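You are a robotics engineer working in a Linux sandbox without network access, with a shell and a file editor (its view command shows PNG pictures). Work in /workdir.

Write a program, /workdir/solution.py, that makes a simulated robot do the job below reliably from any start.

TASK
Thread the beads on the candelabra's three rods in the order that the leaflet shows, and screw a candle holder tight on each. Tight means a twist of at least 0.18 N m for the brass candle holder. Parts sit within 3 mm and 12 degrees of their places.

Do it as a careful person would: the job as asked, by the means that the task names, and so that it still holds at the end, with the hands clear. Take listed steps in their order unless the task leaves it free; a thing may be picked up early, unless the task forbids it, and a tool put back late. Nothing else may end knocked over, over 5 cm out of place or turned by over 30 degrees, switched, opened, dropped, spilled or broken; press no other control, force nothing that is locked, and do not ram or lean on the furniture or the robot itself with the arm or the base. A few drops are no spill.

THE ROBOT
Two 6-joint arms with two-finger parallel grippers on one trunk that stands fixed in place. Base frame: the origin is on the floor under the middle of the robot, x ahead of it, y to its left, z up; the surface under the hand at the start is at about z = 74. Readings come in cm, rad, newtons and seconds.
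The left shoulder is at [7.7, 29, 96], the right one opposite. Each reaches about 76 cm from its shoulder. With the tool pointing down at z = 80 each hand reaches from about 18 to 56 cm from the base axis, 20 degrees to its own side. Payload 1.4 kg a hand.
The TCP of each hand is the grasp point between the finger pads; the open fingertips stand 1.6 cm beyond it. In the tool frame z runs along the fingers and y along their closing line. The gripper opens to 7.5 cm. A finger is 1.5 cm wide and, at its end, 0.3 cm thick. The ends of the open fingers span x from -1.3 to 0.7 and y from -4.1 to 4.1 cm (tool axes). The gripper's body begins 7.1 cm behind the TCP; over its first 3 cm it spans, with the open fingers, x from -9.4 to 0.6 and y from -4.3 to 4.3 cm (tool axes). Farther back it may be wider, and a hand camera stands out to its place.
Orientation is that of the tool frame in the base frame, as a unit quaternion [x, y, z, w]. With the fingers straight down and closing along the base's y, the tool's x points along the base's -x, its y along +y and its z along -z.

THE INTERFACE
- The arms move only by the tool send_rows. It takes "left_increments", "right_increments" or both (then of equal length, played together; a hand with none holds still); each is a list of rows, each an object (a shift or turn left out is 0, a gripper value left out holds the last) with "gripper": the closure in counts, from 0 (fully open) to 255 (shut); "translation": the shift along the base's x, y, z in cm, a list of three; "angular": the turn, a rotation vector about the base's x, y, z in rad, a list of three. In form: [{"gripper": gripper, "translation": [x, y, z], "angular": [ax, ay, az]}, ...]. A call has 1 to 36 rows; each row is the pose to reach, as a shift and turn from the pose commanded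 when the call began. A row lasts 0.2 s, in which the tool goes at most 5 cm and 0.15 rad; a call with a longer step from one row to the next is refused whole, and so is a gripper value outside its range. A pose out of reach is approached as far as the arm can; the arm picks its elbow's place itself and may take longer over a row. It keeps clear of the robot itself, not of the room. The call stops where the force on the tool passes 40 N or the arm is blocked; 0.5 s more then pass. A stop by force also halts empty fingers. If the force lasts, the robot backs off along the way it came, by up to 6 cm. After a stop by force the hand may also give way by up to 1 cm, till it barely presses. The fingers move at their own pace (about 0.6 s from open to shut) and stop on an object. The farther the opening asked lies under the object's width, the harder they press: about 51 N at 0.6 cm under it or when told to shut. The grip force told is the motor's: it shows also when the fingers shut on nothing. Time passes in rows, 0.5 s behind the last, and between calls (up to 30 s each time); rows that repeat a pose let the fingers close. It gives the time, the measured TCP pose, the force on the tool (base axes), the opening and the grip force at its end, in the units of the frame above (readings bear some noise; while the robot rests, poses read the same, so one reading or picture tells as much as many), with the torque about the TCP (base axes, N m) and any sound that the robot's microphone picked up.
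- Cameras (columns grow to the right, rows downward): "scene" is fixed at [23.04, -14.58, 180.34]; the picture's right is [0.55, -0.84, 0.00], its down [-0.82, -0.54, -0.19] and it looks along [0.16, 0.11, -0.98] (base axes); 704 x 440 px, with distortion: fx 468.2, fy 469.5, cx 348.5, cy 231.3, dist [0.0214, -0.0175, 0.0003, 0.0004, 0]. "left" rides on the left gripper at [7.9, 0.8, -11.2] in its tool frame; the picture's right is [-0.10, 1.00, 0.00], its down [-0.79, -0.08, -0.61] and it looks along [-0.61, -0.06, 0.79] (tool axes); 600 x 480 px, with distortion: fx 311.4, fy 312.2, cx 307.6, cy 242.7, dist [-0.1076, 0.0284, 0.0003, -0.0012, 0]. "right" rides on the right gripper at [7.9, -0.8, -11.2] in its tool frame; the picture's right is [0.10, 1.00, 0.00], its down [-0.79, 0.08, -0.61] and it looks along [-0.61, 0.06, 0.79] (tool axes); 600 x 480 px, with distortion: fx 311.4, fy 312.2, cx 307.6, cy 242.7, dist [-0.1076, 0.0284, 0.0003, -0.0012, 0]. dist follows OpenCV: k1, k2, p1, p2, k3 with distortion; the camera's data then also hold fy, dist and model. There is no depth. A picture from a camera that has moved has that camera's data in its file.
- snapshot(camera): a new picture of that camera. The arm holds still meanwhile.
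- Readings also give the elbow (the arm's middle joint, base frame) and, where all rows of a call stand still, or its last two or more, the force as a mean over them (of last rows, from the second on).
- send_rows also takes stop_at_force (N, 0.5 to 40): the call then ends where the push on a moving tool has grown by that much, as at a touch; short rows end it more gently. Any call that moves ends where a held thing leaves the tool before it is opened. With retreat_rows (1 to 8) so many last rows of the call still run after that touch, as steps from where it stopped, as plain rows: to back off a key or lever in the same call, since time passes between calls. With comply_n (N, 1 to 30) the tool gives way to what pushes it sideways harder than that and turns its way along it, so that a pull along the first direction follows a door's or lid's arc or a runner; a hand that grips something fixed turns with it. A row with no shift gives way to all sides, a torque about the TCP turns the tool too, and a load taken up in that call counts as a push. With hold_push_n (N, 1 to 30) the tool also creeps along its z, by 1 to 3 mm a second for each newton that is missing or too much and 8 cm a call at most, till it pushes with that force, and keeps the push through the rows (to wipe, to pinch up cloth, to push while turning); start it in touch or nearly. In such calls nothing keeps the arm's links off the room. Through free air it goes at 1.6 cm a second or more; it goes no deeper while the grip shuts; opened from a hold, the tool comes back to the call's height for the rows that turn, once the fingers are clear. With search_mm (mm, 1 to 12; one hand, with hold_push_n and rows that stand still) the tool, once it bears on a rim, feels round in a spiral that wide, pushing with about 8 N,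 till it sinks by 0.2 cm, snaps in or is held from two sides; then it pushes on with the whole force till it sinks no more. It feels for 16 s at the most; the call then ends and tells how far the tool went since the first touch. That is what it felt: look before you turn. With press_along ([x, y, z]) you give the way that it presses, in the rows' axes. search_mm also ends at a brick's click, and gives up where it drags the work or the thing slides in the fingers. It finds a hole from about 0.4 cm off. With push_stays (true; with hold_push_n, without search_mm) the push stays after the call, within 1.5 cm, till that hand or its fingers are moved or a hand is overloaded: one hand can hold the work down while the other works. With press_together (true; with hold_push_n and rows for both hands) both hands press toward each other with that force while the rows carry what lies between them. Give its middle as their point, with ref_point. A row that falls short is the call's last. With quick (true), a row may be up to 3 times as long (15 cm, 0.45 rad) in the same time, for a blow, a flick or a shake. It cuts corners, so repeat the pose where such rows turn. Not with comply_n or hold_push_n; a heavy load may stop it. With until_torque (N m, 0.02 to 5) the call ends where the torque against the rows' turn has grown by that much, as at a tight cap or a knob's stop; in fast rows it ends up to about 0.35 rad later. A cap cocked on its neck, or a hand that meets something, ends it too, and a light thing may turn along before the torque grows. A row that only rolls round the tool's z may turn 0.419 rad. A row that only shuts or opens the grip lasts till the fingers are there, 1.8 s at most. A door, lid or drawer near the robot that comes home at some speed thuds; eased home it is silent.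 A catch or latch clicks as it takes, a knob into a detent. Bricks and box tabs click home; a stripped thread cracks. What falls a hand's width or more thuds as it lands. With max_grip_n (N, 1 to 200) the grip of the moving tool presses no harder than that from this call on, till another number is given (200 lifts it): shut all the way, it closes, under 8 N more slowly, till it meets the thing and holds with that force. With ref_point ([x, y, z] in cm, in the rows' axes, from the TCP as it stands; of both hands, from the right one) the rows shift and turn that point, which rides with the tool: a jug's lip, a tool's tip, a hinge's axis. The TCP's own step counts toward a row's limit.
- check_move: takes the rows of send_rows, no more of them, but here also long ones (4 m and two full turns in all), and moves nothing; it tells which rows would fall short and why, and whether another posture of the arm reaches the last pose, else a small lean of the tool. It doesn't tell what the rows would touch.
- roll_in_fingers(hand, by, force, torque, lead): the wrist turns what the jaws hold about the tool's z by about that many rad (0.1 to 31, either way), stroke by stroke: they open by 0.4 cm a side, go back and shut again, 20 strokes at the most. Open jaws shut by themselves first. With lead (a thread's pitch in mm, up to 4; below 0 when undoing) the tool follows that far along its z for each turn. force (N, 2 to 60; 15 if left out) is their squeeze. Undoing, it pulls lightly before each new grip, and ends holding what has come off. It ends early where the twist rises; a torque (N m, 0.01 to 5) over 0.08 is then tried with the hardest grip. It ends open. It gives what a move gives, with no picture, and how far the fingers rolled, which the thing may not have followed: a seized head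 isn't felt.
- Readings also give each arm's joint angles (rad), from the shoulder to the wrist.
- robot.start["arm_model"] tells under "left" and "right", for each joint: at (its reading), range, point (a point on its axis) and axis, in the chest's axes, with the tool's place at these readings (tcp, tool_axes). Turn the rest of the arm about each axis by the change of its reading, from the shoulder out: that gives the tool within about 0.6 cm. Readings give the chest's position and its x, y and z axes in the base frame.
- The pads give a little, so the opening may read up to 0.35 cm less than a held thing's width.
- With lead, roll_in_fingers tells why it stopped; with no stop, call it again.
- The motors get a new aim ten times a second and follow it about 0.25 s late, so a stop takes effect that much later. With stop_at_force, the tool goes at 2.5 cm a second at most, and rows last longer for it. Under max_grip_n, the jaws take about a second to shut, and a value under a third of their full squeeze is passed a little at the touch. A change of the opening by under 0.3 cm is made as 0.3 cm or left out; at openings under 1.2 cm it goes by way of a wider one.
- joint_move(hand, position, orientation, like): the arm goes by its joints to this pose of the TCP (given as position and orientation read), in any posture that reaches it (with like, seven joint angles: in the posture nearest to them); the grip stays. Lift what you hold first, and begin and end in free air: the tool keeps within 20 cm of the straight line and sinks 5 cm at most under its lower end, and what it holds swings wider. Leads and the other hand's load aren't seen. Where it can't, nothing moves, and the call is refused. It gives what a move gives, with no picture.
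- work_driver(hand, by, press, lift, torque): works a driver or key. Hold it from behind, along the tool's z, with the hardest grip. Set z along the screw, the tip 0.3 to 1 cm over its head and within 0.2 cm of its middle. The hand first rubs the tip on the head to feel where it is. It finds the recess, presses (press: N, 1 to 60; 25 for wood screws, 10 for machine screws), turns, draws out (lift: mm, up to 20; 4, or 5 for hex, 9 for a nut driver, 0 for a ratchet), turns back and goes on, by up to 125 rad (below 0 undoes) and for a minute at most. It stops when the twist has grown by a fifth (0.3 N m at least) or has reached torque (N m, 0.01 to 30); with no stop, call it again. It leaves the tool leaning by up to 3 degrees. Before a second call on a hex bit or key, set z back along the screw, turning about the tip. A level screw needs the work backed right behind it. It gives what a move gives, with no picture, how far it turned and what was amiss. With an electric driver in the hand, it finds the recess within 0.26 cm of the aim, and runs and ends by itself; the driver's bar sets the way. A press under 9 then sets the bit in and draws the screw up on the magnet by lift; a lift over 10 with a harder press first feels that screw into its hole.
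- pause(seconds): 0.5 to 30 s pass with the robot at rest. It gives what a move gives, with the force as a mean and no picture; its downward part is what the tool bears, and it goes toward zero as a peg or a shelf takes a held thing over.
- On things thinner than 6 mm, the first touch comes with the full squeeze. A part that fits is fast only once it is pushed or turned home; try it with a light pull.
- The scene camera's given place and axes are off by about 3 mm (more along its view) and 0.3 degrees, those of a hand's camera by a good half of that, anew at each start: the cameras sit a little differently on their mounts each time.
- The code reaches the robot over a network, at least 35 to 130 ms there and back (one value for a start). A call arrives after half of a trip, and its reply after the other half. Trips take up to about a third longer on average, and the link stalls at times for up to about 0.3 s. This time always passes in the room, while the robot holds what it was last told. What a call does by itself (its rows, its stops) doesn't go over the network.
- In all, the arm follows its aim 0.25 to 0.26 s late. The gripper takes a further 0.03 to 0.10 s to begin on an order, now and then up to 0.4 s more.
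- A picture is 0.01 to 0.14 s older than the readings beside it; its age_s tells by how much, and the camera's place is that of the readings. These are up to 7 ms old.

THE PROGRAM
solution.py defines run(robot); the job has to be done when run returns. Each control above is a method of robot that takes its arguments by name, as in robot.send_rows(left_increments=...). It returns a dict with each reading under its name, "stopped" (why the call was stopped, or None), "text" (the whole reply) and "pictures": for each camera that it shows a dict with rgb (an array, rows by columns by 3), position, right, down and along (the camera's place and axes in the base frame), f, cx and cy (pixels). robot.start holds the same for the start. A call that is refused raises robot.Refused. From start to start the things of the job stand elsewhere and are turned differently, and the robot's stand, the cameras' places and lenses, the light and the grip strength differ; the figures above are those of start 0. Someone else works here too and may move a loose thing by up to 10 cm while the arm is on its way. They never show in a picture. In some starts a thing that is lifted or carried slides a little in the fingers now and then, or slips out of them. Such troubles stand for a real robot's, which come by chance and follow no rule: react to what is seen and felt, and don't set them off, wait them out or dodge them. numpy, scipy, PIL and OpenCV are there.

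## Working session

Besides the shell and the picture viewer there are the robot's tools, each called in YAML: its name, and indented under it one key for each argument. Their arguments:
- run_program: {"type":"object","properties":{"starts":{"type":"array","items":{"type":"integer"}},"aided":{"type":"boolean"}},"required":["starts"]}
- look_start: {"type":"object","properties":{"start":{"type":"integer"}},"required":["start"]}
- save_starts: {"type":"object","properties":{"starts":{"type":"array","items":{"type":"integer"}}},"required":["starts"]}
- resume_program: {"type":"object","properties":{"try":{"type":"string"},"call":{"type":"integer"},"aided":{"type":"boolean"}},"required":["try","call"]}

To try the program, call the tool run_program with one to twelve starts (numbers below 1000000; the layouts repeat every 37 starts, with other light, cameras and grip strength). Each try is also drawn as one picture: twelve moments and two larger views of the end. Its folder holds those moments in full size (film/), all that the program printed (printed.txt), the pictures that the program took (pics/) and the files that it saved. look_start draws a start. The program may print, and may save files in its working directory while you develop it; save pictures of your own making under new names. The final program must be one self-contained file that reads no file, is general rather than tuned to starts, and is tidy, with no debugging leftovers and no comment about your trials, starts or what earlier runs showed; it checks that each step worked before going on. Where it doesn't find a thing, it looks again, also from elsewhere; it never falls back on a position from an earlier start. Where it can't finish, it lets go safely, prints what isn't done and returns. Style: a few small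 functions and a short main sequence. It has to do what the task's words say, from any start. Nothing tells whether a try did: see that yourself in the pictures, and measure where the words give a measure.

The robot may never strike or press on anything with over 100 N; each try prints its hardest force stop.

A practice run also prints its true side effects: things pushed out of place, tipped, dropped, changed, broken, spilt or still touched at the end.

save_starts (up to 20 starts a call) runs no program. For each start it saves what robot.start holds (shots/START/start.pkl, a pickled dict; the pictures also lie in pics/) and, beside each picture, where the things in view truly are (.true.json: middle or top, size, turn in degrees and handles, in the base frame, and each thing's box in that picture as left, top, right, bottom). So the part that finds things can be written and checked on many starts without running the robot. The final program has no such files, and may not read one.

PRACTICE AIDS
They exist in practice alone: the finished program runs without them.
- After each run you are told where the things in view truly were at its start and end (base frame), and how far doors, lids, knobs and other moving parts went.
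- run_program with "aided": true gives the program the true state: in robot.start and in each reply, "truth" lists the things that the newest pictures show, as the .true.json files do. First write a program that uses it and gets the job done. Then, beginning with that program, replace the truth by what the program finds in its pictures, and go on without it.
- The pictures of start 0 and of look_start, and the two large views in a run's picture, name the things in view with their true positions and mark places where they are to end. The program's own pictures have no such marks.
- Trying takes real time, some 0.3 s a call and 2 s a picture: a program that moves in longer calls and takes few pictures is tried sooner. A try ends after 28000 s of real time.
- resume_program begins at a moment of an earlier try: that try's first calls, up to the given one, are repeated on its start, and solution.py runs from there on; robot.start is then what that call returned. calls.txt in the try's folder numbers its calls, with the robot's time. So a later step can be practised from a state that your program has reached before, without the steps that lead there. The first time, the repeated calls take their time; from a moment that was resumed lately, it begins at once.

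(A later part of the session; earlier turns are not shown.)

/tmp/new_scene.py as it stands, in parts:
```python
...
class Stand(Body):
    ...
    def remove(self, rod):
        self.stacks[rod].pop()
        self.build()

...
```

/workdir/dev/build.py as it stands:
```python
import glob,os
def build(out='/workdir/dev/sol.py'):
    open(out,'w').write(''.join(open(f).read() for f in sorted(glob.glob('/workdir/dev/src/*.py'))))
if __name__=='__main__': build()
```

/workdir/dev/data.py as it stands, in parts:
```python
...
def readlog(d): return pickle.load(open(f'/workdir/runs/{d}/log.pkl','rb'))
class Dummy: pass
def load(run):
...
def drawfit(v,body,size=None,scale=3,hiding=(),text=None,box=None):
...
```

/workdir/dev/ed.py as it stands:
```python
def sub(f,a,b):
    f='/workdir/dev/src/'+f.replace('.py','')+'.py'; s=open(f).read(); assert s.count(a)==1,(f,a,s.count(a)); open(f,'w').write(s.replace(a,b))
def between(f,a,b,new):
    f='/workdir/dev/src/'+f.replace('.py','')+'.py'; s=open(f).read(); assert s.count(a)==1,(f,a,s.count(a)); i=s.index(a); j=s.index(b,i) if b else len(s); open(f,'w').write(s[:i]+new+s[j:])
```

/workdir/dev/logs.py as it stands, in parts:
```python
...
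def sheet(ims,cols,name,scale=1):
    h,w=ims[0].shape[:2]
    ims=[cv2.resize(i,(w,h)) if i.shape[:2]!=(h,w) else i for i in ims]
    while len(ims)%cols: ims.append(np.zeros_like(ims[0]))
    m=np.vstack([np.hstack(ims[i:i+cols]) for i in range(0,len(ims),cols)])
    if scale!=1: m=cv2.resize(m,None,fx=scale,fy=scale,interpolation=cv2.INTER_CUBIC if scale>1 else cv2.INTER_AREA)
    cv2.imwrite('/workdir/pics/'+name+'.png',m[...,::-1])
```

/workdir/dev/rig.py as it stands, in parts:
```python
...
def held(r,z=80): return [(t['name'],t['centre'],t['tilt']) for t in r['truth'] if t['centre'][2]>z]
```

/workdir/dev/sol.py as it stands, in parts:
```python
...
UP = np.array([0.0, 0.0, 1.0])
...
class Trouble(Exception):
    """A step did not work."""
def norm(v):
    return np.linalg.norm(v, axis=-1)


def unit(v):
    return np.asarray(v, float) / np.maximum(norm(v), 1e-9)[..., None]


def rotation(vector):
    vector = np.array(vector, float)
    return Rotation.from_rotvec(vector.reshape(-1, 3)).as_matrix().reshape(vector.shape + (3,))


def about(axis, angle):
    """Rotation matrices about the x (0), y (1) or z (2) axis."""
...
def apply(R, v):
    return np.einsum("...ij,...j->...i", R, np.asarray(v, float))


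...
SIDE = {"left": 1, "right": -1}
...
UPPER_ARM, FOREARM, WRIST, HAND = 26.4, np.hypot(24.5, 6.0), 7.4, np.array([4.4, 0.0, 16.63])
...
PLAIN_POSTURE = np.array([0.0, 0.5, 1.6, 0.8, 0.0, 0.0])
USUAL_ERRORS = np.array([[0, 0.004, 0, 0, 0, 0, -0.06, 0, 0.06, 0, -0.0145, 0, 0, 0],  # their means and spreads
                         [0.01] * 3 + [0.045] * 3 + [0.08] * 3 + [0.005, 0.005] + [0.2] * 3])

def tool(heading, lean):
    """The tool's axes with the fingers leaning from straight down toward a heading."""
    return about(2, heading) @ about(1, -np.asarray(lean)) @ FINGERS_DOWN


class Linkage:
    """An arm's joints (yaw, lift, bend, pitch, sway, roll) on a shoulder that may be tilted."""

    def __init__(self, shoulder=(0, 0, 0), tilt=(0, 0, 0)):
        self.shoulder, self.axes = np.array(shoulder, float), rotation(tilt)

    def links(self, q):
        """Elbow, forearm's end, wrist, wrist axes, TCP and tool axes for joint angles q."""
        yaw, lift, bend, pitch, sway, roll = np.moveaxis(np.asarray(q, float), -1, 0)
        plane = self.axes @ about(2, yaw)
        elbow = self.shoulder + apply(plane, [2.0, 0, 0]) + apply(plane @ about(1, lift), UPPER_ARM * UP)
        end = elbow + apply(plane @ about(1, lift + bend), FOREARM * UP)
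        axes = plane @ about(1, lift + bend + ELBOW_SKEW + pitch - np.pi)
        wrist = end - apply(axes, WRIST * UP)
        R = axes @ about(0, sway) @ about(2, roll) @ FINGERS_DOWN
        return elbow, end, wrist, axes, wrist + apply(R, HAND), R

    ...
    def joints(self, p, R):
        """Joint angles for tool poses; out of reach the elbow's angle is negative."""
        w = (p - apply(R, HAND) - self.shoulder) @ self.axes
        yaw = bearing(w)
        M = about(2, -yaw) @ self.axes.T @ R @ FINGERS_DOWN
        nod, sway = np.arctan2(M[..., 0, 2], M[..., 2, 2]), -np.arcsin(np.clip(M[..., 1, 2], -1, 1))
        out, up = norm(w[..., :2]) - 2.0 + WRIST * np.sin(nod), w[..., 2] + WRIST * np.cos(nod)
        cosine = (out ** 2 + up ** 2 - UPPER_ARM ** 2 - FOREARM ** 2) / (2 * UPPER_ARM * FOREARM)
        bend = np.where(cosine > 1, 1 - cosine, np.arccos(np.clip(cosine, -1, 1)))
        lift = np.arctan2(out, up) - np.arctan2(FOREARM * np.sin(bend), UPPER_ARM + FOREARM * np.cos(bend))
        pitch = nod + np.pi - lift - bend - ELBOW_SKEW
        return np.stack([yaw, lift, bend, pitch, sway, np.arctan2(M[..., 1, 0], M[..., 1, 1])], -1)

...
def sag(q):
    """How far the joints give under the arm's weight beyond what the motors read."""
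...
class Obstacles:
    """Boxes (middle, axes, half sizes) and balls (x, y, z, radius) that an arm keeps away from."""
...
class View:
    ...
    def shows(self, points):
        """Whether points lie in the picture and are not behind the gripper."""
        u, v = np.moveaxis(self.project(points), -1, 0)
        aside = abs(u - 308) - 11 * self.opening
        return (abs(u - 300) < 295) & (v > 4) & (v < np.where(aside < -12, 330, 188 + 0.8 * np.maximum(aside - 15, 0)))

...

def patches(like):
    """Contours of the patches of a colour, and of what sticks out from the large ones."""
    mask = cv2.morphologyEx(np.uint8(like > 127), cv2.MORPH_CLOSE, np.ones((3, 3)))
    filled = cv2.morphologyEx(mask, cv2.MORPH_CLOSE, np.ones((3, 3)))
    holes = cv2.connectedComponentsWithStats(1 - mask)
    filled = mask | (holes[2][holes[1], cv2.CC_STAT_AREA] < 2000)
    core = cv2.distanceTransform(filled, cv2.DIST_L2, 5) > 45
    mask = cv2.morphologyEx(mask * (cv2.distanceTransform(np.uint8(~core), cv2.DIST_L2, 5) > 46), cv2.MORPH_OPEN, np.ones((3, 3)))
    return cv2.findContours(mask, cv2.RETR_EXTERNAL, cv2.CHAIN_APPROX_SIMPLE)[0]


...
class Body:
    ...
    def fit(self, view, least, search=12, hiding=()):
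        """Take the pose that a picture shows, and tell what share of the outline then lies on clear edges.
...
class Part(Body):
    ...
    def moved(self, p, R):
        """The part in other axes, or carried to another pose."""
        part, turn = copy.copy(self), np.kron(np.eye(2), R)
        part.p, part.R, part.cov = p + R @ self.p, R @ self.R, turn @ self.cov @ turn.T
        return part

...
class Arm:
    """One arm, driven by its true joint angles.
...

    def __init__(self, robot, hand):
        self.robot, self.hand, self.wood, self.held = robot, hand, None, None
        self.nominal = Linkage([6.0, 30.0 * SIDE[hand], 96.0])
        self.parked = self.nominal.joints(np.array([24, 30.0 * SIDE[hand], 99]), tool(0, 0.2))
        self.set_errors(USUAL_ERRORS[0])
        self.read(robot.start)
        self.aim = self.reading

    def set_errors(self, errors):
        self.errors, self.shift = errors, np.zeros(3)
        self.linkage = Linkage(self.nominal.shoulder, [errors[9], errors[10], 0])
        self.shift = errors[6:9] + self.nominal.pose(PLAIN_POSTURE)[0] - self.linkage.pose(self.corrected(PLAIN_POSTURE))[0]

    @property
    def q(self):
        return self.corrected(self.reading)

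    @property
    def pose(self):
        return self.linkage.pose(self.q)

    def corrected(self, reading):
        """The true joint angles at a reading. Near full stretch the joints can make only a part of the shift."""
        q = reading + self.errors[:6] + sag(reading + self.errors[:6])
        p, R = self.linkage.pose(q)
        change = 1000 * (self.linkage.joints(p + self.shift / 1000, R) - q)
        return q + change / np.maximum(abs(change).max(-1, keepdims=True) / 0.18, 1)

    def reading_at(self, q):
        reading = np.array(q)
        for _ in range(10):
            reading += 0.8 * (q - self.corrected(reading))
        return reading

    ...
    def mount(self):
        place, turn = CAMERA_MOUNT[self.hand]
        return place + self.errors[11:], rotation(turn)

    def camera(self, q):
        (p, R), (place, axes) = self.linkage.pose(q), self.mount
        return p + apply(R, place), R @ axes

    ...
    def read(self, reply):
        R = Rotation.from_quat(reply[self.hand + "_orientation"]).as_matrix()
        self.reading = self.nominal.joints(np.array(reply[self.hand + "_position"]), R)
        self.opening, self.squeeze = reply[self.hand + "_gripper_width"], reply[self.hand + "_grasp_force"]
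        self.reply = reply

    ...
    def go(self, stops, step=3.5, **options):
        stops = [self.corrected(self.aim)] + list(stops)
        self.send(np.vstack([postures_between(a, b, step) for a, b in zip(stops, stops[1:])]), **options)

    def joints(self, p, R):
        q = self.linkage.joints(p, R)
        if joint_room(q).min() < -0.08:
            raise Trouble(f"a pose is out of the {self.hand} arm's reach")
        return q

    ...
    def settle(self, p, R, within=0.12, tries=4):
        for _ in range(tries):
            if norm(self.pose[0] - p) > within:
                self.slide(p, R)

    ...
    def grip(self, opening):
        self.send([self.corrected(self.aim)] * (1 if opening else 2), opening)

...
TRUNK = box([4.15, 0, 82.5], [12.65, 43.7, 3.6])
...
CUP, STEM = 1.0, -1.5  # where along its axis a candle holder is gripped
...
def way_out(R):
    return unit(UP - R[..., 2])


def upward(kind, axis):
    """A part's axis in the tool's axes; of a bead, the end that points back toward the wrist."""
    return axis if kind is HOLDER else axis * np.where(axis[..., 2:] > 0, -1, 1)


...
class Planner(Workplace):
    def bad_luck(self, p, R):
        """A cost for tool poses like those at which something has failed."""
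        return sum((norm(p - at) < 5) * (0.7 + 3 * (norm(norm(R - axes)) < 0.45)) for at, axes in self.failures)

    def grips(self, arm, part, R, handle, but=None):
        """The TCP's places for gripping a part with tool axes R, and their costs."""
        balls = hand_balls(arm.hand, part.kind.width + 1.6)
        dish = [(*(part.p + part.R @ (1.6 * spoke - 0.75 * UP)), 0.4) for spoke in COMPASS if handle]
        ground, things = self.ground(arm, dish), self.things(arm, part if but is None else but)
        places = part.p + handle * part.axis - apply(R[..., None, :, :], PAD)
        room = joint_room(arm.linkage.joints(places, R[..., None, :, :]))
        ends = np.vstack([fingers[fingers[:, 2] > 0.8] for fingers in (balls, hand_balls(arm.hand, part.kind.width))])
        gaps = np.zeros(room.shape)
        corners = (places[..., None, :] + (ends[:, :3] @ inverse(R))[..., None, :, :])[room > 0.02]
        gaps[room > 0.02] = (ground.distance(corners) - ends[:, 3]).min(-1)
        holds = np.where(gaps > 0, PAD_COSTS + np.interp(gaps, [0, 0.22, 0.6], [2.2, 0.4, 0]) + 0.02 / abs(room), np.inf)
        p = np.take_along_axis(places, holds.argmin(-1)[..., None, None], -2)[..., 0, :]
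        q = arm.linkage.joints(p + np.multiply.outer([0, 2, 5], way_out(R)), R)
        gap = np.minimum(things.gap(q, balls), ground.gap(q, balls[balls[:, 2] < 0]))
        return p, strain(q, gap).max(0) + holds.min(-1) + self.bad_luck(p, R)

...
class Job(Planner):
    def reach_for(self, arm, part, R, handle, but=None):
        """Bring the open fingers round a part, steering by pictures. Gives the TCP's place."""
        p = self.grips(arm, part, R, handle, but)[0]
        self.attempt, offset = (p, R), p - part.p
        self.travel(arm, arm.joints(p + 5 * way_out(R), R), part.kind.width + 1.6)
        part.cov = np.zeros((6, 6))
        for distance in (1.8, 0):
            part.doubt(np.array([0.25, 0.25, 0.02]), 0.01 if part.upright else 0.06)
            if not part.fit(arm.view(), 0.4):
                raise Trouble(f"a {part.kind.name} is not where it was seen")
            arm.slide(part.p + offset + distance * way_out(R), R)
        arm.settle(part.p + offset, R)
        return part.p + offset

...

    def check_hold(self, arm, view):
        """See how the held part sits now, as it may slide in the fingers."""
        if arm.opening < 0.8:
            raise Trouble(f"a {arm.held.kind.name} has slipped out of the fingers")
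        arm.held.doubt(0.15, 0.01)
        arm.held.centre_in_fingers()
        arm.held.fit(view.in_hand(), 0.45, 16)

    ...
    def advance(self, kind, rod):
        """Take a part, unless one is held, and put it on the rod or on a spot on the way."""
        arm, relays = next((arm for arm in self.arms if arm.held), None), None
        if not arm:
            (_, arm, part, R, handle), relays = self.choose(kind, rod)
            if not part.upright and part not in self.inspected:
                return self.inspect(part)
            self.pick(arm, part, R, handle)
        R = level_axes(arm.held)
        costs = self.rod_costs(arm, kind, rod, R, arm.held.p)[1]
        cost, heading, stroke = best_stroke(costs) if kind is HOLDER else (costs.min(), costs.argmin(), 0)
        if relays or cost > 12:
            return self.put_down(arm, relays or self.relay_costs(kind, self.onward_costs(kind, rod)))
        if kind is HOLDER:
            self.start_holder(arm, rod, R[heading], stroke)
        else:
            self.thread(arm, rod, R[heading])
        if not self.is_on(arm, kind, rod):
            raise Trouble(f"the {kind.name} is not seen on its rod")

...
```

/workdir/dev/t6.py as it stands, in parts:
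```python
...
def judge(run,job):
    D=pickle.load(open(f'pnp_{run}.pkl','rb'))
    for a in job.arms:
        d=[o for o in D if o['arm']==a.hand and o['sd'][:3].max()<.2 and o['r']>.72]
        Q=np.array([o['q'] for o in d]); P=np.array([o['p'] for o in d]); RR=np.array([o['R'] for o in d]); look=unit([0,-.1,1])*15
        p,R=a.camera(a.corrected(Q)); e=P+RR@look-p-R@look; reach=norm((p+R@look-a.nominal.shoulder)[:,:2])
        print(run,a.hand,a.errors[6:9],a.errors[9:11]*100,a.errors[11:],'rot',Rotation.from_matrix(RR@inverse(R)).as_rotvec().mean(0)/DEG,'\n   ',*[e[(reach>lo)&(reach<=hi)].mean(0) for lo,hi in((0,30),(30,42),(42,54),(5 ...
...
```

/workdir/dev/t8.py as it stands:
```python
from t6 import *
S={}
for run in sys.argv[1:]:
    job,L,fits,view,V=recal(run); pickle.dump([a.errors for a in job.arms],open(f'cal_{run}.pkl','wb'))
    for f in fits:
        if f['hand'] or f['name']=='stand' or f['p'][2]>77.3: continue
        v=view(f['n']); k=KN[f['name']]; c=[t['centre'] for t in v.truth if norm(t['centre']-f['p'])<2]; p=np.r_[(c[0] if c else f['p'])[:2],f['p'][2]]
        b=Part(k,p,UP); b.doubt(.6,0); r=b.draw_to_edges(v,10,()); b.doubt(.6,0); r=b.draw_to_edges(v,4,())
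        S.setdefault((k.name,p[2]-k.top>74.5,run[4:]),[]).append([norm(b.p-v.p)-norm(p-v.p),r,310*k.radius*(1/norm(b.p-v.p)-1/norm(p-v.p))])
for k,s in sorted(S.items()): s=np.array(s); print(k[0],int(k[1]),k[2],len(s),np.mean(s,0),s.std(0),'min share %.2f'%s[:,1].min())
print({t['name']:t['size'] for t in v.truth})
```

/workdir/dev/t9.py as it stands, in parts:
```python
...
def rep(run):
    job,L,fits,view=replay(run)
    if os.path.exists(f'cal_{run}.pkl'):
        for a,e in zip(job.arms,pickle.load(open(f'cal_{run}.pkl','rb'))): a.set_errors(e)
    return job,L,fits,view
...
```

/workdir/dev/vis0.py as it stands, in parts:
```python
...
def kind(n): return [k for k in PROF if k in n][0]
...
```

```bash
cd /workdir/dev; cp -r src src_021; python3 - <<'E'
from ed import *
sub('a_core','''    """An arm's joints (yaw, lift, bend, pitch, sway, roll) on a shoulder that may be tilted."""

    def __init__(self, shoulder=(0, 0, 0), tilt=(0, 0, 0)):
        self.shoulder, self.axes = np.array(shoulder, float), rotation(tilt)
''','''    """An arm's joints: yaw, lift, bend, pitch, sway and roll."""

    def __init__(self, shoulder=(0, 0, 0)):
        self.shoulder = np.array(shoulder, float)
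''')
sub('a_core','plane = self.axes @ about(2, yaw)','plane = about(2, yaw)')
sub('a_core','w = (p - apply(R, HAND) - self.shoulder) @ self.axes','w = p - apply(R, HAND) - self.shoulder')
sub('a_core','M = about(2, -yaw) @ self.axes.T @ R','M = about(2, -yaw) @ R')
between('a_core','USUAL_ERRORS =','\n\ndef tool','''USUAL_ERRORS = np.array([[0, 0.007, 0, 0, 0, 0, 0, 0.03, 0, 0.002, -0.019, 0, 0, 0, 0],  # their means and spreads
                         [0.01] * 3 + [0.045] * 3 + [0.1] * 3 + [0.005, 0.004, 0.01] + [0.2] * 3])
''')
between('e_arm','    def __init__(self, robot, hand)','    def reading_at','''    def __init__(self, robot, hand):
        self.robot, self.hand, self.wood, self.held = robot, hand, None, None
        self.linkage = Linkage([6.0, 30.0 * SIDE[hand], 96.0])
        self.parked = self.linkage.joints(np.array([24, 30.0 * SIDE[hand], 99]), tool(0, 0.2))
        self.set_errors(USUAL_ERRORS[0])
        self.read(robot.start)
        self.aim = self.reading

    def set_errors(self, errors):
        self.errors, self.shift = errors, np.zeros(3)
        self.shift = errors[6:9] + self.linkage.pose(PLAIN_POSTURE)[0] - self.linkage.pose(self.corrected(PLAIN_POSTURE))[0]

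    @property
    def q(self):
        return self.corrected(self.reading)

    @property
    def pose(self):
        return self.linkage.pose(self.q)

    def corrected(self, reading):
        """The true joint angles at a reading. Near full stretch the joints make only a part of the tilt and shift."""
        q = reading + self.errors[:6] + sag(reading + self.errors[:6])
        (p, R), tilt = self.linkage.pose(q), self.errors[9:12] / 1000
        nearby = p + np.cross(tilt, p - self.linkage.shoulder) + self.shift / 1000, rotation(tilt) @ R
        change = 1000 * (self.linkage.joints(*nearby) - q)
        return q + change / np.maximum(abs(change).max(-1, keepdims=True) / 0.14, 1)

''')
sub('e_arm','self.errors[11:]','self.errors[12:]')
E
sed -i 's/\.nominal/.linkage/g' src/*.py pnp.py t6.py; python3 build.py; cat replay.py t9.py pnp_all.py
cat > t4b.py <<'E'
from data import *
np.set_printoptions(precision=2,suppress=True,linewidth=200)
X=[]
for run in sys.argv[1:]:
  for h in SIDE:
    D=pickle.load(open(f'rays_{run}.pkl','rb')); r=Dummy(); r.start=readlog(run)[0]['r']; a=Arm(r,h)
    d=[o for o in D if o['arm']==h]
    Q=np.array([o['q'] for o in d]); P=np.array([o['P'] for o in d]); C=unit([o['c'] for o in d]); g=Q[:,2]>.8
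    U=USUAL_ERRORS
    def res(x):
        a.set_errors(x); p,R=a.camera(a.corrected(Q)); return (P-p-apply(R,C)*norm(P-p)[:,None])*np.minimum(1,22/norm(P-p))[:,None]
    o=least_squares(lambda x:np.r_[res(x).ravel()/.07,(x-U[0])/U[1]/2],U[0],x_scale=U[1],loss='soft_l1'); x=o.x; e=res(x); X.append(x)
    print(run,h[0],g.sum(),(~g).sum(),np.sqrt((e[g]**2).mean(0)),np.sqrt((e[~g]**2).mean(0)),x[:6]*100,x[6:9],x[9:12]*100,x[12:])
print(np.mean(X,0)*100,'\n',np.std(X,0)*100)
E
python3 t4b.py 020_start0 020_start1 020_start7 020_start14
```

```text
from data import *
import show,wrap
def replay(run):
    L,F=show.files(run); r=Dummy(); r.start=L[0]['r']; job=Job(r)
    wrap.restore(sol,job,sorted(glob.glob(f'/workdir/runs/{run}/state_*.pkl'))[0])
    fits=pickle.load(open(f'/workdir/runs/{run}/fits.pkl','rb')); arms={a.hand:a for a in job.arms}
    def view(n):
        (c,p),=L[n]['r']['pictures'].items(); a=arms[c]
        a.read(next(e['r'] for e in L[n::-1] if c+'_position' in e['r']))
        v=View(a,dict(p,rgb=cv2.imread(F[n])[...,::-1].copy())); v.truth=L[n]['r'].get('truth'); v.n=n; v.pose=a.pose; return v
    return job,L,fits,view
KN={k.name[:4]:k for k in KINDS}
def calls(run,a,b,hand):
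    job,L,fits,view=replay(run); arm=[x for x in job.arms if x.hand[0]==hand][0]; h=arm.hand
    for e in L[a:b]:
        r=e['r']
        if h+'_position' not in r or e['name']=='snapshot': print(e['n']+1,e['name']); continue
        arm.read(r); rows=e['kw'].get(h+'_increments',[{}])
        print(e['n']+1,len(rows),np.round(rows[-1].get('translation',0),2),rows[0].get('gripper',''),'p',arm.pose[0].round(2),'F',r[h+'_ft_force'],r[h+'_wrist_torque'],'w',r[h+'_gripper_width'],r[h+'_grasp_force'],(r['stopped'] or '')[:70])
if __name__=='__main__': calls(sys.argv[1],int(sys.argv[2])-1,int(sys.argv[3]),sys.argv[4])
from t6 import *
def rep(run):
    job,L,fits,view=replay(run)
    if os.path.exists(f'cal_{run}.pkl'):
        for a,e in zip(job.arms,pickle.load(open(f'cal_{run}.pkl','rb'))): a.set_errors(e)
    return job,L,fits,view
if __name__=='__main__':
  job,L,fits,view=rep(sys.argv[1])
  for f in fits:
    if f['hand'] and int(sys.argv[2])<=f['n']+1<=int(sys.argv[3]):
        v=view(f['n']); p,R=v.pose
        print(f['n']+1,f['name'],'%.2f'%f['r'],f['p'],'est tilt %.0f'%(np.arccos(abs((R@f['R'])[2,2]))/DEG),v.opening,[((t['centre']-p)@R,t['tilt']) for t in v.truth if norm(t['centre']-p)<3 and 'base' not in t['name']])
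from pnp import *
for run in sys.argv[1:]:
    job,L,fits,view=replay(run); out=[]; last=None
    for e in L[1:]:
        if e['name']!='snapshot': continue
        v=view(e['n'])
        if any(o['arm']==v.arm.hand and norm(o['q']-v.reading)<.12 for o in out): continue
        if len(scene_body(v,v.truth).pieces)<5: continue
        p,R,r,m,sd=solve(v)
        if r>.65: out.append(dict(n=e['n'],arm=v.arm.hand,q=v.reading,p=p,R=R,r=r,m=m,sd=sd,p0=v.p,R0=v.R,rows=len(L[e['n']-1]['kw'].get(v.arm.hand+'_increments',[]))))
    pickle.dump(out,open(f'pnp_{run}.pkl','wb')); print(run,len(out))
020_start0 l 94 5 [0.05 0.05 0.05] [0.03 0.03 0.06] [ 2.84  0.83  0.34  7.85 -0.54 -5.12] [-0.14  0.16 -0.1 ] [ 0.75 -2.58 -2.6 ] [ 0.23  0.22 -0.34]
020_start0 r 152 12 [0.05 0.06 0.04] [0.04 0.09 0.03] [-0.99  0.88  0.21  2.58  8.59 -3.76] [0.03 0.18 0.02] [-0.19 -1.68 -0.85] [ 0.11  0.16 -0.13]
020_start1 l 166 8 [0.04 0.05 0.03] [0.05 0.04 0.04] [-0.5   0.95 -0.52 -4.44 -1.79 -2.35] [ 0.08  0.02 -0.1 ] [ 0.01 -1.91  0.83] [-0.39  0.    0.29]
020_start1 r 67 10 [0.05 0.04 0.03] [0.03 0.03 0.01] [ 0.35  1.07  0.33 -0.8  -1.72  4.2 ] [-0.05  0.03 -0.15] [ 0.53 -2.7   0.38] [-0.19  0.01 -0.2 ]
020_start7 l 128 8 [0.05 0.06 0.03] [0.03 0.01 0.02] [-2.32  0.89 -0.11 -5.81 -1.91 -2.14] [ 0.03  0.11 -0.12] [ 0.22 -2.16  3.05] [-0.24  0.12  0.25]
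020_start7 r 114 9 [0.05 0.04 0.03] [0.06 0.03 0.02] [-0.36 -0.63  1.17 -1.21  1.56  4.74] [-0.08 -0.07  0.11] [-0.23 -1.17 -0.38] [-0.03  0.09  0.2 ]
020_start14 l 267 46 [0.05 0.06 0.05] [0.06 0.08 0.04] [ 1.91  0.42 -0.3  10.14 -0.01  2.75] [-0.09 -0.04  0.18] [ 0.33 -1.73 -1.81] [0.07 0.27 0.06]
020_start14 r 61 34 [0.04 0.05 0.04] [0.05 0.06 0.03] [-1.56  0.9   0.21  6.81  2.56  4.43] [-0.09  0.03 -0.03] [ 0.05 -1.92  0.9 ] [-0.14  0.03  0.07]
[-0.08  0.66  0.17  1.89  0.84  0.34 -3.87  5.34 -2.46  0.18 -1.98 -0.06 -7.2  11.33  2.63] 
 [ 1.62  0.52  0.48  5.53  3.3   3.82  7.21  8.51 11.08  0.32  0.47  1.65 19.07  9.18 21.34]
```

```bash
cd /workdir/dev; python3 - <<'E'
from ed import *
between('a_core','USUAL_ERRORS =','\n\ndef tool','''USUAL_ERRORS = np.array([[0, 0.007, 0, 0, 0, 0, -0.03, 0.04, 0, 0.002, -0.0195, 0, 0, 0.08, 0],  # their means and spreads
                         [0.018, 0.008, 0.008] + [0.05] * 3 + [0.1] * 3 + [0.005, 0.005, 0.018] + [0.2] * 3])
''')
E
python3 build.py; python3 t6.py 020_start0 020_start1 020_start7 020_start14; python3 t8.py 020_start0 020_start1 020_start7 020_start14 | cut -c1-150;  python3 t11.py; grep -n "def blobs" -A8 sol_020.py
```

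```text
020_start0 left [-0.15  0.07 -0.08] [ 0.64 -2.43] [-0.02  0.3   0.24 -0.29] rot [ 0.04  0.36 -0.  ] 
    [ 0.05 -0.01  0.1 ] [0.08 0.08 0.03] [0.12 0.07 0.05] [ 0.08  0.09 -0.06] [0.1  0.1  0.09]
020_start0 right [-0.03  0.04  0.01] [-0.36 -1.76] [-0.01  0.1   0.21 -0.14] rot [0.   0.31 0.08] 
    [ 0.11  0.13 -0.2 ] [ 0.05  0.07 -0.09] [0.11 0.07 0.01] [ 0.11  0.12 -0.07] [0.09 0.13 0.13]
020_start1 left [ 0.04  0.   -0.07] [-0.06 -1.83] [ 0.   -0.4  -0.03  0.33] rot [ 0.14 -0.07 -0.05] 
    [-0.04  0.02  0.04] [-0.   -0.03  0.06] [ 0.03  0.04 -0.03] [nan nan nan] [0.07 0.09 0.08]
020_start1 right [ 0.01  0.01 -0.02] [ 0.26 -2.2 ] [ 0.01 -0.18  0.06 -0.15] rot [-0.07 -0.03 -0.3 ] 
    [-0.    0.04  0.01] [ 0.03 -0.05  0.  ] [0.06 0.03 0.02] [ 0.06 -0.12  0.12] [0.08 0.1  0.1 ]
020_start7 left [ 0.02  0.04 -0.05] [ 0.34 -2.08] [ 0.   -0.21  0.08  0.37] rot [ 0.07 -0.02  0.11] 
    [-0.12  0.06  0.05] [-0.19 -0.01  0.14] [-0.21 -0.01  0.09] [-0.2  -0.02  0.05] [0.1  0.08 0.1 ]
020_start7 right [ 0.   -0.03 -0.14] [ 0.29 -1.7 ] [-0.   -0.12  0.04  0.13] rot [-0.26  0.2   0.07] 
    [-0.15  0.07  0.09] [-0.07 -0.01  0.06] [-0.06  0.03  0.09] [nan nan nan] [0.08 0.11 0.06]
020_start14 left [-0.02  0.   -0.11] [ 0.71 -1.76] [ 0.01  0.03  0.29 -0.14] rot [-0.01  0.64  0.02] 
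    [-0.09 -0.01  0.32] [ 0.06 -0.11  0.17] [ 0.   -0.11  0.03] [-0.18 -0.07  0.01] [0.16 0.15 0.18]
020_start14 right [ 0.    0.05 -0.03] [-0.35 -1.89] [ 0.01 -0.1   0.03  0.01] rot [-0.13  0.18  0.18] 
    [nan nan nan] [-0.   -0.03  0.07] [-0.   -0.08  0.15] [ 0.   -0.07 -0.02] [0.12 0.13 0.17]
candle holder 0 start0 2 [ 0.13  0.91 -0.24] [0.04 0.02 0.04] min share 0.89
candle holder 1 start0 4 [ 0.19  0.79 -0.4 ] [0.02 0.02 0.1 ] min share 0.77
candle holder 1 start1 6 [ 0.22  0.96 -0.43] [0.08 0.04 0.11] min share 0.88
gold spacer 0 start0 2 [-0.18  0.98  0.15] [0.16 0.02 0.13] min share 0.95
gold spacer 1 start0 6 [ 0.12  0.87 -0.12] [0.05 0.04 0.05] min share 0.81
gold spacer 1 start1 8 [ 0.1   0.85 -0.1 ] [0.17 0.07 0.16] min share 0.77
gold spacer 1 start14 6 [ 0.2   0.9  -0.19] [0.14 0.03 0.12] min share 0.86
gold spacer 1 start7 22 [ 0.05  0.32 -0.05] [0.15 0.32 0.13] min share 0.09
pearl 0 start0 4 [-0.01  0.72  0.  ] [0.12 0.03 0.16] min share 0.68
pearl 0 start1 2 [ 0.18  0.71 -0.25] [0.06 0.   0.11] min share 0.71
pearl 0 start14 15 [ 0.1   0.62 -0.11] [0.32 0.16 0.39] min share 0.14
pearl 0 start7 4 [ 0.04  0.68 -0.06] [0.11 0.1  0.15] min share 0.54
pearl 1 start0 4 [ 0.03  0.88 -0.04] [0.08 0.09 0.1 ] min share 0.74
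pearl 1 start1 8 [ 0.1   0.82 -0.12] [0.16 0.09 0.22] min share 0.69
pearl 1 start14 4 [ 0.13  0.86 -0.16] [0.03 0.07 0.01] min share 0.76
pearl 1 start7 4 [ 0.08  0.65 -0.1 ] [0.05 0.14 0.04] min share 0.47
pink bead 0 start0 2 [ 0.1   0.94 -0.14] [0.01 0.01 0.03] min share 0.93
pink bead 1 start0 4 [-0.16  0.91  0.21] [0.09 0.07 0.1 ] min share 0.80
pink bead 1 start1 6 [-0.14  0.92  0.2 ] [0.03 0.04 0.03] min share 0.84
pink bead 1 start14 4 [-0.04  0.93  0.06] [0.03 0.07 0.03] min share 0.81
pink bead 1 start7 6 [ 0.04  0.9  -0.06] [0.12 0.07 0.17] min share 0.79
purple bead 0 start14 2 [ 0.31  0.94 -0.33] [0.05 0.02 0.  ] min share 0.92
purple bead 1 start0 6 [ 0.11  0.86 -0.13] [0.2  0.1  0.23] min share 0.66
purple bead 1 start1 6 [ 0.13  0.87 -0.18] [0.3  0.06 0.35] min share 0.80
purple bead 1 start14 4 [ 0.37  0.89 -0.39] [0.28 0.07 0.29] min share 0.79
purple bead 1 start7 6 [ 0.11  0.88 -0.13] [0.13 0.04 0.16] min share 0.83
teal bead 1 start0 6 [ 0.08  0.84 -0.15] [0.08 0.07 0.14] min share 0.75
teal bead 1 start1 6 [ 0.12  0.88 -0.23] [0.11 0.06 0.21] min share 0.78
teal bead 1 start14 7 [ 0.28  0.89 -0.45] [0.13 0.05 0.21] min share 0.84
teal bead 1 start7 6 [ 0.26  0.86 -0.52] [0.18 0.04 0.39] min share 0.78
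{'candelabra base': [23.0, 8.4, 16.7], 'gold spacer bead': [1.9, 1.9, 1.1], 'large teal bead': [3.2, 3.2, 3.0], 'pink faceted bead': [2.6, 2.6, 1.8], 
020_start0 1 [3, 4, 3, 3, 4, 3]  MISSED []
020_start1 1 [3, 4, 3, 3, 4, 3]  extra pear[56. -4.]; extra purp[24. 29.]; pear[28. 55.] err 0.25 tilt 52/60; MISSED []
020_start7 1 [3, 4, 3, 3, 4, 3]  MISSED []
020_start14 1 [3, 4, 3, 3, 4, 3]  gold[68. -8.] err 0.42 tilt 0/0; extra purp[34. 36.]; pink[27. 50.] err 0.24 tilt 60/55; pear[50. 56.] err 0.39 tilt 0/0; MISSED []
020_start14 381 [0, 2, 0, 0, 0, 0]  pear[55. 48.] err 0.69 tilt 0/0; pear[50. 56.] err 0.49 tilt 0/0; MISSED []
020_start14 393 [1, 1, 2, 1, 1, 3]  extra purp[34. 36.]; pink[27. 50.] err 0.08 tilt 59/55; MISSED [('cream', (49.5, 55.5))]
020_start14 445 [0, 2, 0, 0, 0, 0]  pear[50. 55.] err 0.65 tilt 0/0; pear[55. 48.] err 0.75 tilt 0/0; MISSED []
020_start14 459 [1, 2, 2, 1, 1, 3]  extra purp[34. 36.]; pink[27. 50.] err 0.28 tilt 60/55; pear[50. 56.] err 0.47 tilt 0/0; MISSED []
020_start14 521 [0, 2, 0, 0, 0, 0]  pear[56. 49.] err 0.65 tilt 0/0; pear[50. 55.] err 0.53 tilt 0/0; MISSED []
020_start14 759 [0, 1, 0, 0, 0, 0]  pear[50. 55.] err 0.72 tilt 0/0; MISSED []
020_start14 769 [0, 1, 0, 0, 0, 0]  pear[50. 55.] err 0.76 tilt 0/0; MISSED []
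020_start14 923 [0, 0, 0, 1, 1, 3]  pink[27. 50.] err 0.26 tilt 59/55; MISSED [('cream', (61.8, 25.3))]
020_start14 979 [0, 0, 0, 1, 1, 3]  pink[27. 50.] err 0.08 tilt 52/55; MISSED [('cream', (61.8, 25.3))]
386:def blobs(view):
387-    """Patches that may be parts: kind, direction in the camera's axes, angular radius and reach all round."""
388-    found = []
389-    for colour in sorted({kind.colour for kind in KINDS}):
390-        mask = np.uint8(view.like(colour) > 127)
391-        mask = cv2.morphologyEx(cv2.morphologyEx(mask, cv2.MORPH_CLOSE, np.ones((3, 3))), cv2.MORPH_OPEN, np.ones((3, 3)))
392-        for contour in cv2.findContours(mask, cv2.RETR_EXTERNAL, cv2.CHAIN_APPROX_SIMPLE)[0]:
393-            hull = cv2.convexHull(contour)[:, 0]
394-            area = cv2.contourArea(hull)/workdir/dev/t6.py:18: RuntimeWarning: Mean of empty slice.
  print(run,a.hand,a.errors[6:9],a.errors[9:11]*100,a.errors[11:],'rot',Rotation.from_matrix(RR@inverse(R)).as_rotvec().mean(0)/DEG,'\n   ',*[e[(reach>lo)&(reach<=hi)].mean(0) for lo,hi in((0,30),(30,42),(42,54),(54,80))],e.std(0))
numpy/_core/_methods.py:136: RuntimeWarning: invalid value encountered in divide
  ret = um.true_divide(
```

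```bash
cd /workdir/dev; cat > t12.py <<'E'
from t9 import *
job,L,fits,view=rep('020_start14'); ims=[]
for a,b,P in ((381,389,(55.2,47.9,75.07)),(445,453,(49.5,55.5,75.07)),(923,1030,(61.8,25.3,75.07))):
    for e in L[a:b]:
        if e['name']!='snapshot': continue
        v=view(e['n']); T=[t['centre'] for t in v.truth if norm(np.subtract(t['centre'],P))<2]
        p=np.array(T[0] if T else P)
        if not v.shows(p): continue
        ims.append(drawfit(v,Part(PEARL,p,UP),170,text='%d %.0f'%(e['n'],norm(p-v.p))))
sheet(ims,7,'a')
E
python3 t12.py
```

```text
(no output)
```

View /workdir/pics/a.png

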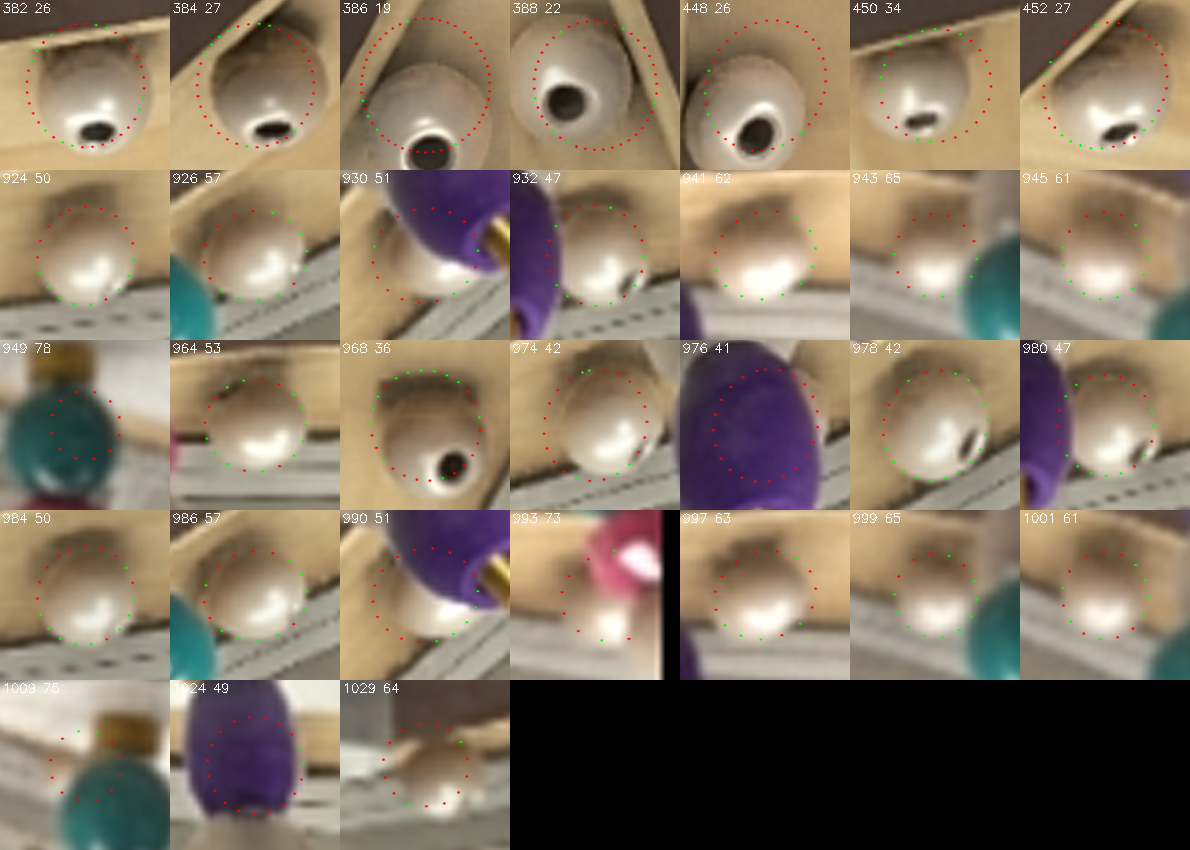

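```bash
cd /workdir/dev; cat > t12.py <<'E'
from t9 import *
run='020_start14'
job,L,fits,view=rep(run); a=job.arms[0]
D=[o for o in pickle.load(open(f'rays_{run}.pkl','rb')) if o['arm']=='left']
print(a.errors*100)
for n in (382,384,386,388,448,450,452): v=view(n); print(n,v.reading,(a.corrected(v.reading)-v.reading-a.errors[:6]))
import collections
G=collections.defaultdict(list)
for o in D: G[o['n']].append(o)
for n,d in G.items():
    Q=np.array([o['q'] for o in d]); P=np.array([o['P'] for o in d]); C=unit([o['c'] for o in d])
    p,R=a.camera(a.corrected(Q)); e=(P-p-apply(R,C)*norm(P-p)[:,None])*np.minimum(1,22/norm(P-p))[:,None]
    if norm(e).mean()>.2 or Q[0,2]<.8: print(n,len(d),Q[0],e.mean(0))
E
python3 t12.py
```

```text
[ -0.18  -0.67  -0.02  10.09  -0.15   2.63  -2.38   0.05 -10.68   0.71  -1.76   0.58   3.15  29.   -13.51]
382 [ 0.44  0.3   1.75  0.13 -0.16 -0.26] [-0.02  0.07 -0.06 -0.02  0.02  0.02]
384 [ 0.72  0.6   1.31  0.64 -0.73 -1.27] [-0.03  0.06 -0.06 -0.04  0.01  0.05]
386 [ 0.28  1.18  0.38  1.18 -0.09 -1.06] [-0.    0.08 -0.13  0.06  0.    0.  ]
388 [0.4  1.08 0.41 1.23 0.16 1.09] [-0.01  0.08 -0.13  0.06 -0.    0.01]
448 [ 0.34  0.99  0.44  1.15 -0.03 -0.2 ] [-0.01  0.09 -0.13  0.06  0.    0.01]
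450 [0.07 0.87 0.73 1.11 0.62 1.38] [-0.    0.09 -0.13  0.05  0.    0.  ]
452 [ 0.2   0.29  1.84 -0.04  0.29  0.28] [-0.01  0.08 -0.07 -0.01  0.01  0.01]
52 1 [ 0.55  0.75  1.26  0.51 -0.7  -1.18] [-0.15 -0.21  0.02]
56 3 [0.05 0.69 1.01 0.9  0.08 0.32] [-0.18 -0.07 -0.12]
70 1 [-0.03  0.79  1.09  0.61 -0.03 -0.13] [-0.24  0.01 -0.19]
72 1 [-0.03  0.84  1.13  0.52 -0.03 -0.12] [-0.19 -0.04 -0.18]
108 5 [-0.71  0.88  1.03  0.23 -0.05 -0.09] [-0.14 -0.18 -0.02]
153 5 [-0.41  0.68  0.87  0.93  0.01 -0.  ] [-0.18 -0.09 -0.01]
167 4 [-0.42  0.83  0.68  1.09  0.01 -0.  ] [-0.12  0.12 -0.13]
171 6 [-0.79  0.69  1.4   0.31 -0.   -0.02] [-0.11 -0.16  0.03]
204 1 [ 0.12  0.05  2.18  0.29 -0.26 -0.76] [-0.09 -0.22  0.07]
215 4 [-0.44  0.59  1.02  0.81  0.12  0.25] [-0.13 -0.18  0.  ]
223 4 [-0.43  0.6   1.1   0.72  0.11  0.25] [-0.15 -0.18 -0.  ]
232 1 [-0.98  0.46  1.88 -0.03 -0.04 -0.09] [-0.2  -0.21  0.15]
254 3 [-0.27  0.34  1.4   0.58  0.01 -0.02] [-0.11 -0.17  0.08]
264 3 [-0.6   0.77  1.3   0.24 -0.02 -0.07] [-0.18 -0.17  0.02]
296 1 [-0.85  0.88  1.12  0.23  0.02  0.02] [-0.16 -0.19  0.06]
302 2 [-0.54  0.29  1.42  0.57  0.28  0.42] [-0.1  -0.18 -0.01]
304 3 [-0.47  0.45  1.27  0.55  0.24  0.38] [-0.12 -0.2   0.  ]
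381 1 [ 0.38  0.74  1.22  0.44 -0.04 -0.14] [ 0.12 -0.26 -0.12]
383 2 [ 0.44  0.3   1.75  0.13 -0.16 -0.26] [-0.   -0.21 -0.11]
385 2 [ 0.72  0.6   1.31  0.64 -0.73 -1.27] [-0.15 -0.25 -0.02]
387 1 [ 0.28  1.18  0.38  1.18 -0.09 -1.06] [-0.52  0.52 -0.34]
389 2 [0.4  1.08 0.41 1.23 0.16 1.09] [-0.44  0.05  0.01]
391 3 [-0.42  0.85  0.54  1.23  0.21  0.85] [-0.14  0.24 -0.21]
437 2 [ 0.56  1.12  0.38  1.07 -0.31 -0.98] [-0.48  0.31 -0.43]
445 1 [ 0.4   0.79  1.17  0.42 -0.23 -0.51] [-0.13 -0.25 -0.09]
447 1 [ 0.67  0.58  1.35  0.53 -0.71 -1.12] [-0.18 -0.15 -0.1 ]
449 2 [ 0.34  0.99  0.44  1.15 -0.03 -0.2 ] [-0.56  0.32 -0.15]
451 1 [0.07 0.87 0.73 1.11 0.62 1.38] [-0.27 -0.01  0.05]
507 2 [0.19 1.11 0.32 1.13 0.46 1.06] [-0.34  0.05  0.08]
511 1 [0.34 0.71 1.32 0.31 0.15 0.24] [-0.06 -0.18 -0.17]
527 2 [ 0.35  1.16  0.35  1.12 -0.   -0.12] [-0.62  0.26 -0.21]
529 1 [ 0.56  0.58  1.48  0.3  -0.58 -0.9 ] [-0.17 -0.27 -0.11]
535 2 [ 0.69  0.44  1.59  0.28 -0.64 -0.9 ] [-0.1  -0.27 -0.06]
537 1 [ 0.55  0.87  0.63  1.19 -0.42 -1.37] [-0.53  0.03 -0.32]
539 2 [0.41 1.14 0.33 1.19 0.18 0.94] [-0.66  0.28  0.09]
541 3 [-0.4   0.87  0.57  1.16  0.19  0.73] [-0.1   0.31 -0.23]
585 3 [-0.7   1.14  0.38  0.81  0.59  0.82] [-0.14  0.37 -0.15]
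593 1 [ 0.48  0.84  1.05  0.63 -0.39 -0.97] [-0.18 -0.2  -0.06]
595 1 [ 0.54  0.56  1.34  0.5  -0.42 -0.81] [-0.14 -0.17 -0.09]
597 2 [0.39 1.18 0.29 1.13 0.03 0.09] [-0.68  0.51 -0.11]
599 2 [0.08 0.79 1.   0.89 0.72 1.35] [-0.29  0.01  0.  ]
603 1 [0.34 0.86 1.   0.62 0.26 0.63] [-0.25 -0.05 -0.17]
615 2 [0.03 0.86 0.89 1.01 0.78 1.48] [-0.23  0.04  0.1 ]
619 1 [ 0.55  0.65  1.36  0.35 -0.56 -0.89] [-0.09 -0.3  -0.04]
621 2 [ 0.37  1.21  0.24  1.13  0.01 -0.02] [-0.87  0.39 -0.14]
623 2 [ 0.51  0.83  1.08  0.52 -0.13 -0.38] [-0.09 -0.32 -0.13]
669 3 [-0.52  1.    0.78  0.34 -0.01 -0.03] [ 0.04  0.19 -0.16]
671 3 [-0.53  1.13  0.68  0.33 -0.   -0.03] [ 0.17  0.4  -0.29]
741 1 [-0.47  0.35  1.45  0.37  0.21  0.25] [-0.13 -0.16 -0.02]
761 1 [0.48 0.57 1.48 0.21 0.27 0.38] [ 0.1  -0.19 -0.1 ]
763 1 [ 0.8   0.28  1.85  0.07 -0.52 -0.67] [-0.09 -0.26 -0.14]
765 1 [ 0.88  0.69  1.07  0.96 -0.67 -1.48] [-0.15 -0.19 -0.02]
767 1 [0.62 1.18 0.31 1.22 0.08 0.72] [-0.69  0.32 -0.03]
769 1 [0.52 0.9  0.93 0.9  0.3  1.26] [-0.34 -0.14 -0.09]
773 1 [0.61 1.23 0.26 1.21 0.06 0.53] [-0.63  0.28 -0.1 ]
775 1 [ 0.58  0.78  1.09  0.66 -0.24 -0.76] [-0.16 -0.22 -0.08]
784 1 [0.23 0.73 1.05 0.95 0.68 1.43] [-0.3  -0.05 -0.03]
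786 1 [0.56 1.21 0.25 1.22 0.05 0.31] [-0.64  0.26 -0.15]
788 1 [ 0.58  0.77  1.16  0.6  -0.38 -0.96] [-0.15 -0.2  -0.06]
792 1 [0.5  0.8  1.11 0.64 0.33 0.87] [ 0.1  -0.27 -0.22]
965 1 [-0.93  0.9   0.59  1.14  0.36  1.11] [-0.07 -0.04 -0.13]
1142 1 [-0.68  1.09  0.36  1.17  0.14  0.65] [-0.05  0.46 -0.22]
1242 1 [-0.46  1.13  0.3   1.03  0.2   0.47] [ 0.06  0.56 -0.37]
1298 1 [-0.92  0.85  0.7   1.1   0.38  1.17] [-0.08 -0.   -0.15]
1410 1 [-0.68  0.98  0.57  0.96  0.12  0.38] [-0.11  0.16 -0.23]
```

```bash
cd /workdir/dev; python3 - <<'E'
from ed import *
between('c_parts','def patches(like):','def blobs','''def patches(like):
    mask = cv2.morphologyEx(np.uint8(like > 127), cv2.MORPH_CLOSE, np.ones((3, 3)))
    return cv2.findContours(cv2.morphologyEx(mask, cv2.MORPH_OPEN, np.ones((3, 3))), cv2.RETR_EXTERNAL, cv2.CHAIN_APPROX_SIMPLE)[0]


''')
between('h_job','        part.cov = np.zeros((6, 6))','    def check_hold','''        part.cov, hidden = np.zeros((6, 6)), behind_trunk(arm, p, R)
        for distance, doubt in ((1.8, 0.4), (0, 0.2), (0, 0.15)):
            part.doubt(doubt * np.array([1, 1, 0.25]), 0.01 if part.upright else 0.06)
            if not hidden and not part.fit(arm.view(), 0.4, int(45 * doubt)) and distance:
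                raise Trouble(f"a {part.kind.name} is not where it was seen")
            arm.settle(part.p + offset + distance * way_out(R), R, tries=1 if distance else 3)
        if norm(arm.pose[0] - part.p - offset) > 0.45:
            raise Trouble(f"the fingers did not get round a {part.kind.name}")
        return part.p + offset

    def pick(self, arm, part, R, handle):
        self.suspect = part
        self.reach_for(arm, part, R, handle)
        p, axes = arm.pose
        arm.grip(0)
        if arm.opening < 0.8 or (part.upright or handle == CUP) and abs(arm.opening + 0.15 - part.kind.width) > 0.3:
            raise Trouble(f"the fingers missed a {part.kind.name}")
        self.parts.remove(part)
        arm.held, self.suspect = part.moved(-p @ axes, axes.T), None
        arm.held.doubt(0.35, 0)
        arm.go([arm.joints(p + 5 * way_out(R), R)], 1.5)
        self.check_hold(arm, arm.view())

''')
sub('h_job','''            if not part.upright and part not in self.inspected:''','''            if part not in self.inspected and (not part.upright or behind_trunk(arm, part.p, R)):''')
sub('g_plan','''def upward(kind, axis):''','''def behind_trunk(arm, p, R):
    """Whether the trunk hides the fingertips from the hand's camera at a pose."""
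    sight = p + apply(R, np.linspace(UP, arm.mount[0], 15).reshape(15, *[1] * (R.ndim - 2), 3))
    return Obstacles(arm.linkage, [TRUNK], ()).distance(sight).min(0) < 0.5


def upward(kind, axis):''')
sub('g_plan','holds.min(-1) + self.bad_luck(p, R)','holds.min(-1) + 3 * behind_trunk(arm, p, R) + self.bad_luck(p, R)')
E
python3 build.py; cat t_plan.py
```

```text
from data import *
import time
W=pickle.load(open('world.pkl','rb'))
for run in RUNS:
    if len(sys.argv)>1 and run.split('start')[1] not in sys.argv[1:]: continue
    r=Dummy(); r.start=readlog(run)[0]['r']; w=Planner(r); E,w.board,w.stand.p,w.stand.R,P=W[run]
    for a,e in zip(w.arms,E): a.set_errors(e)
    w.parts=[Part(KINDS[k],p,a) for k,p,a in P]; t0=time.time(); s=''
    for kind,rods in ORDER:
        for rod in rods:
            try:
                (c,arm,part,R,h),rel=w.choose(kind,rod)
                s+=' %s%d:%s%d/%.1f%s'%(kind.name[:2],rod,arm.hand[0],round(np.arcsin(-R[2,0])/DEG),c,'*' if rel else '')
                w.parts.remove(part)
            except Trouble as t: s+=' [%s %s]'%(t,[p.p for p in w.parts if p.kind is kind])
            w.stand.add(rod,kind)
    print(run,'%.0fs'%(time.time()-t0),s,flush=True)
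```

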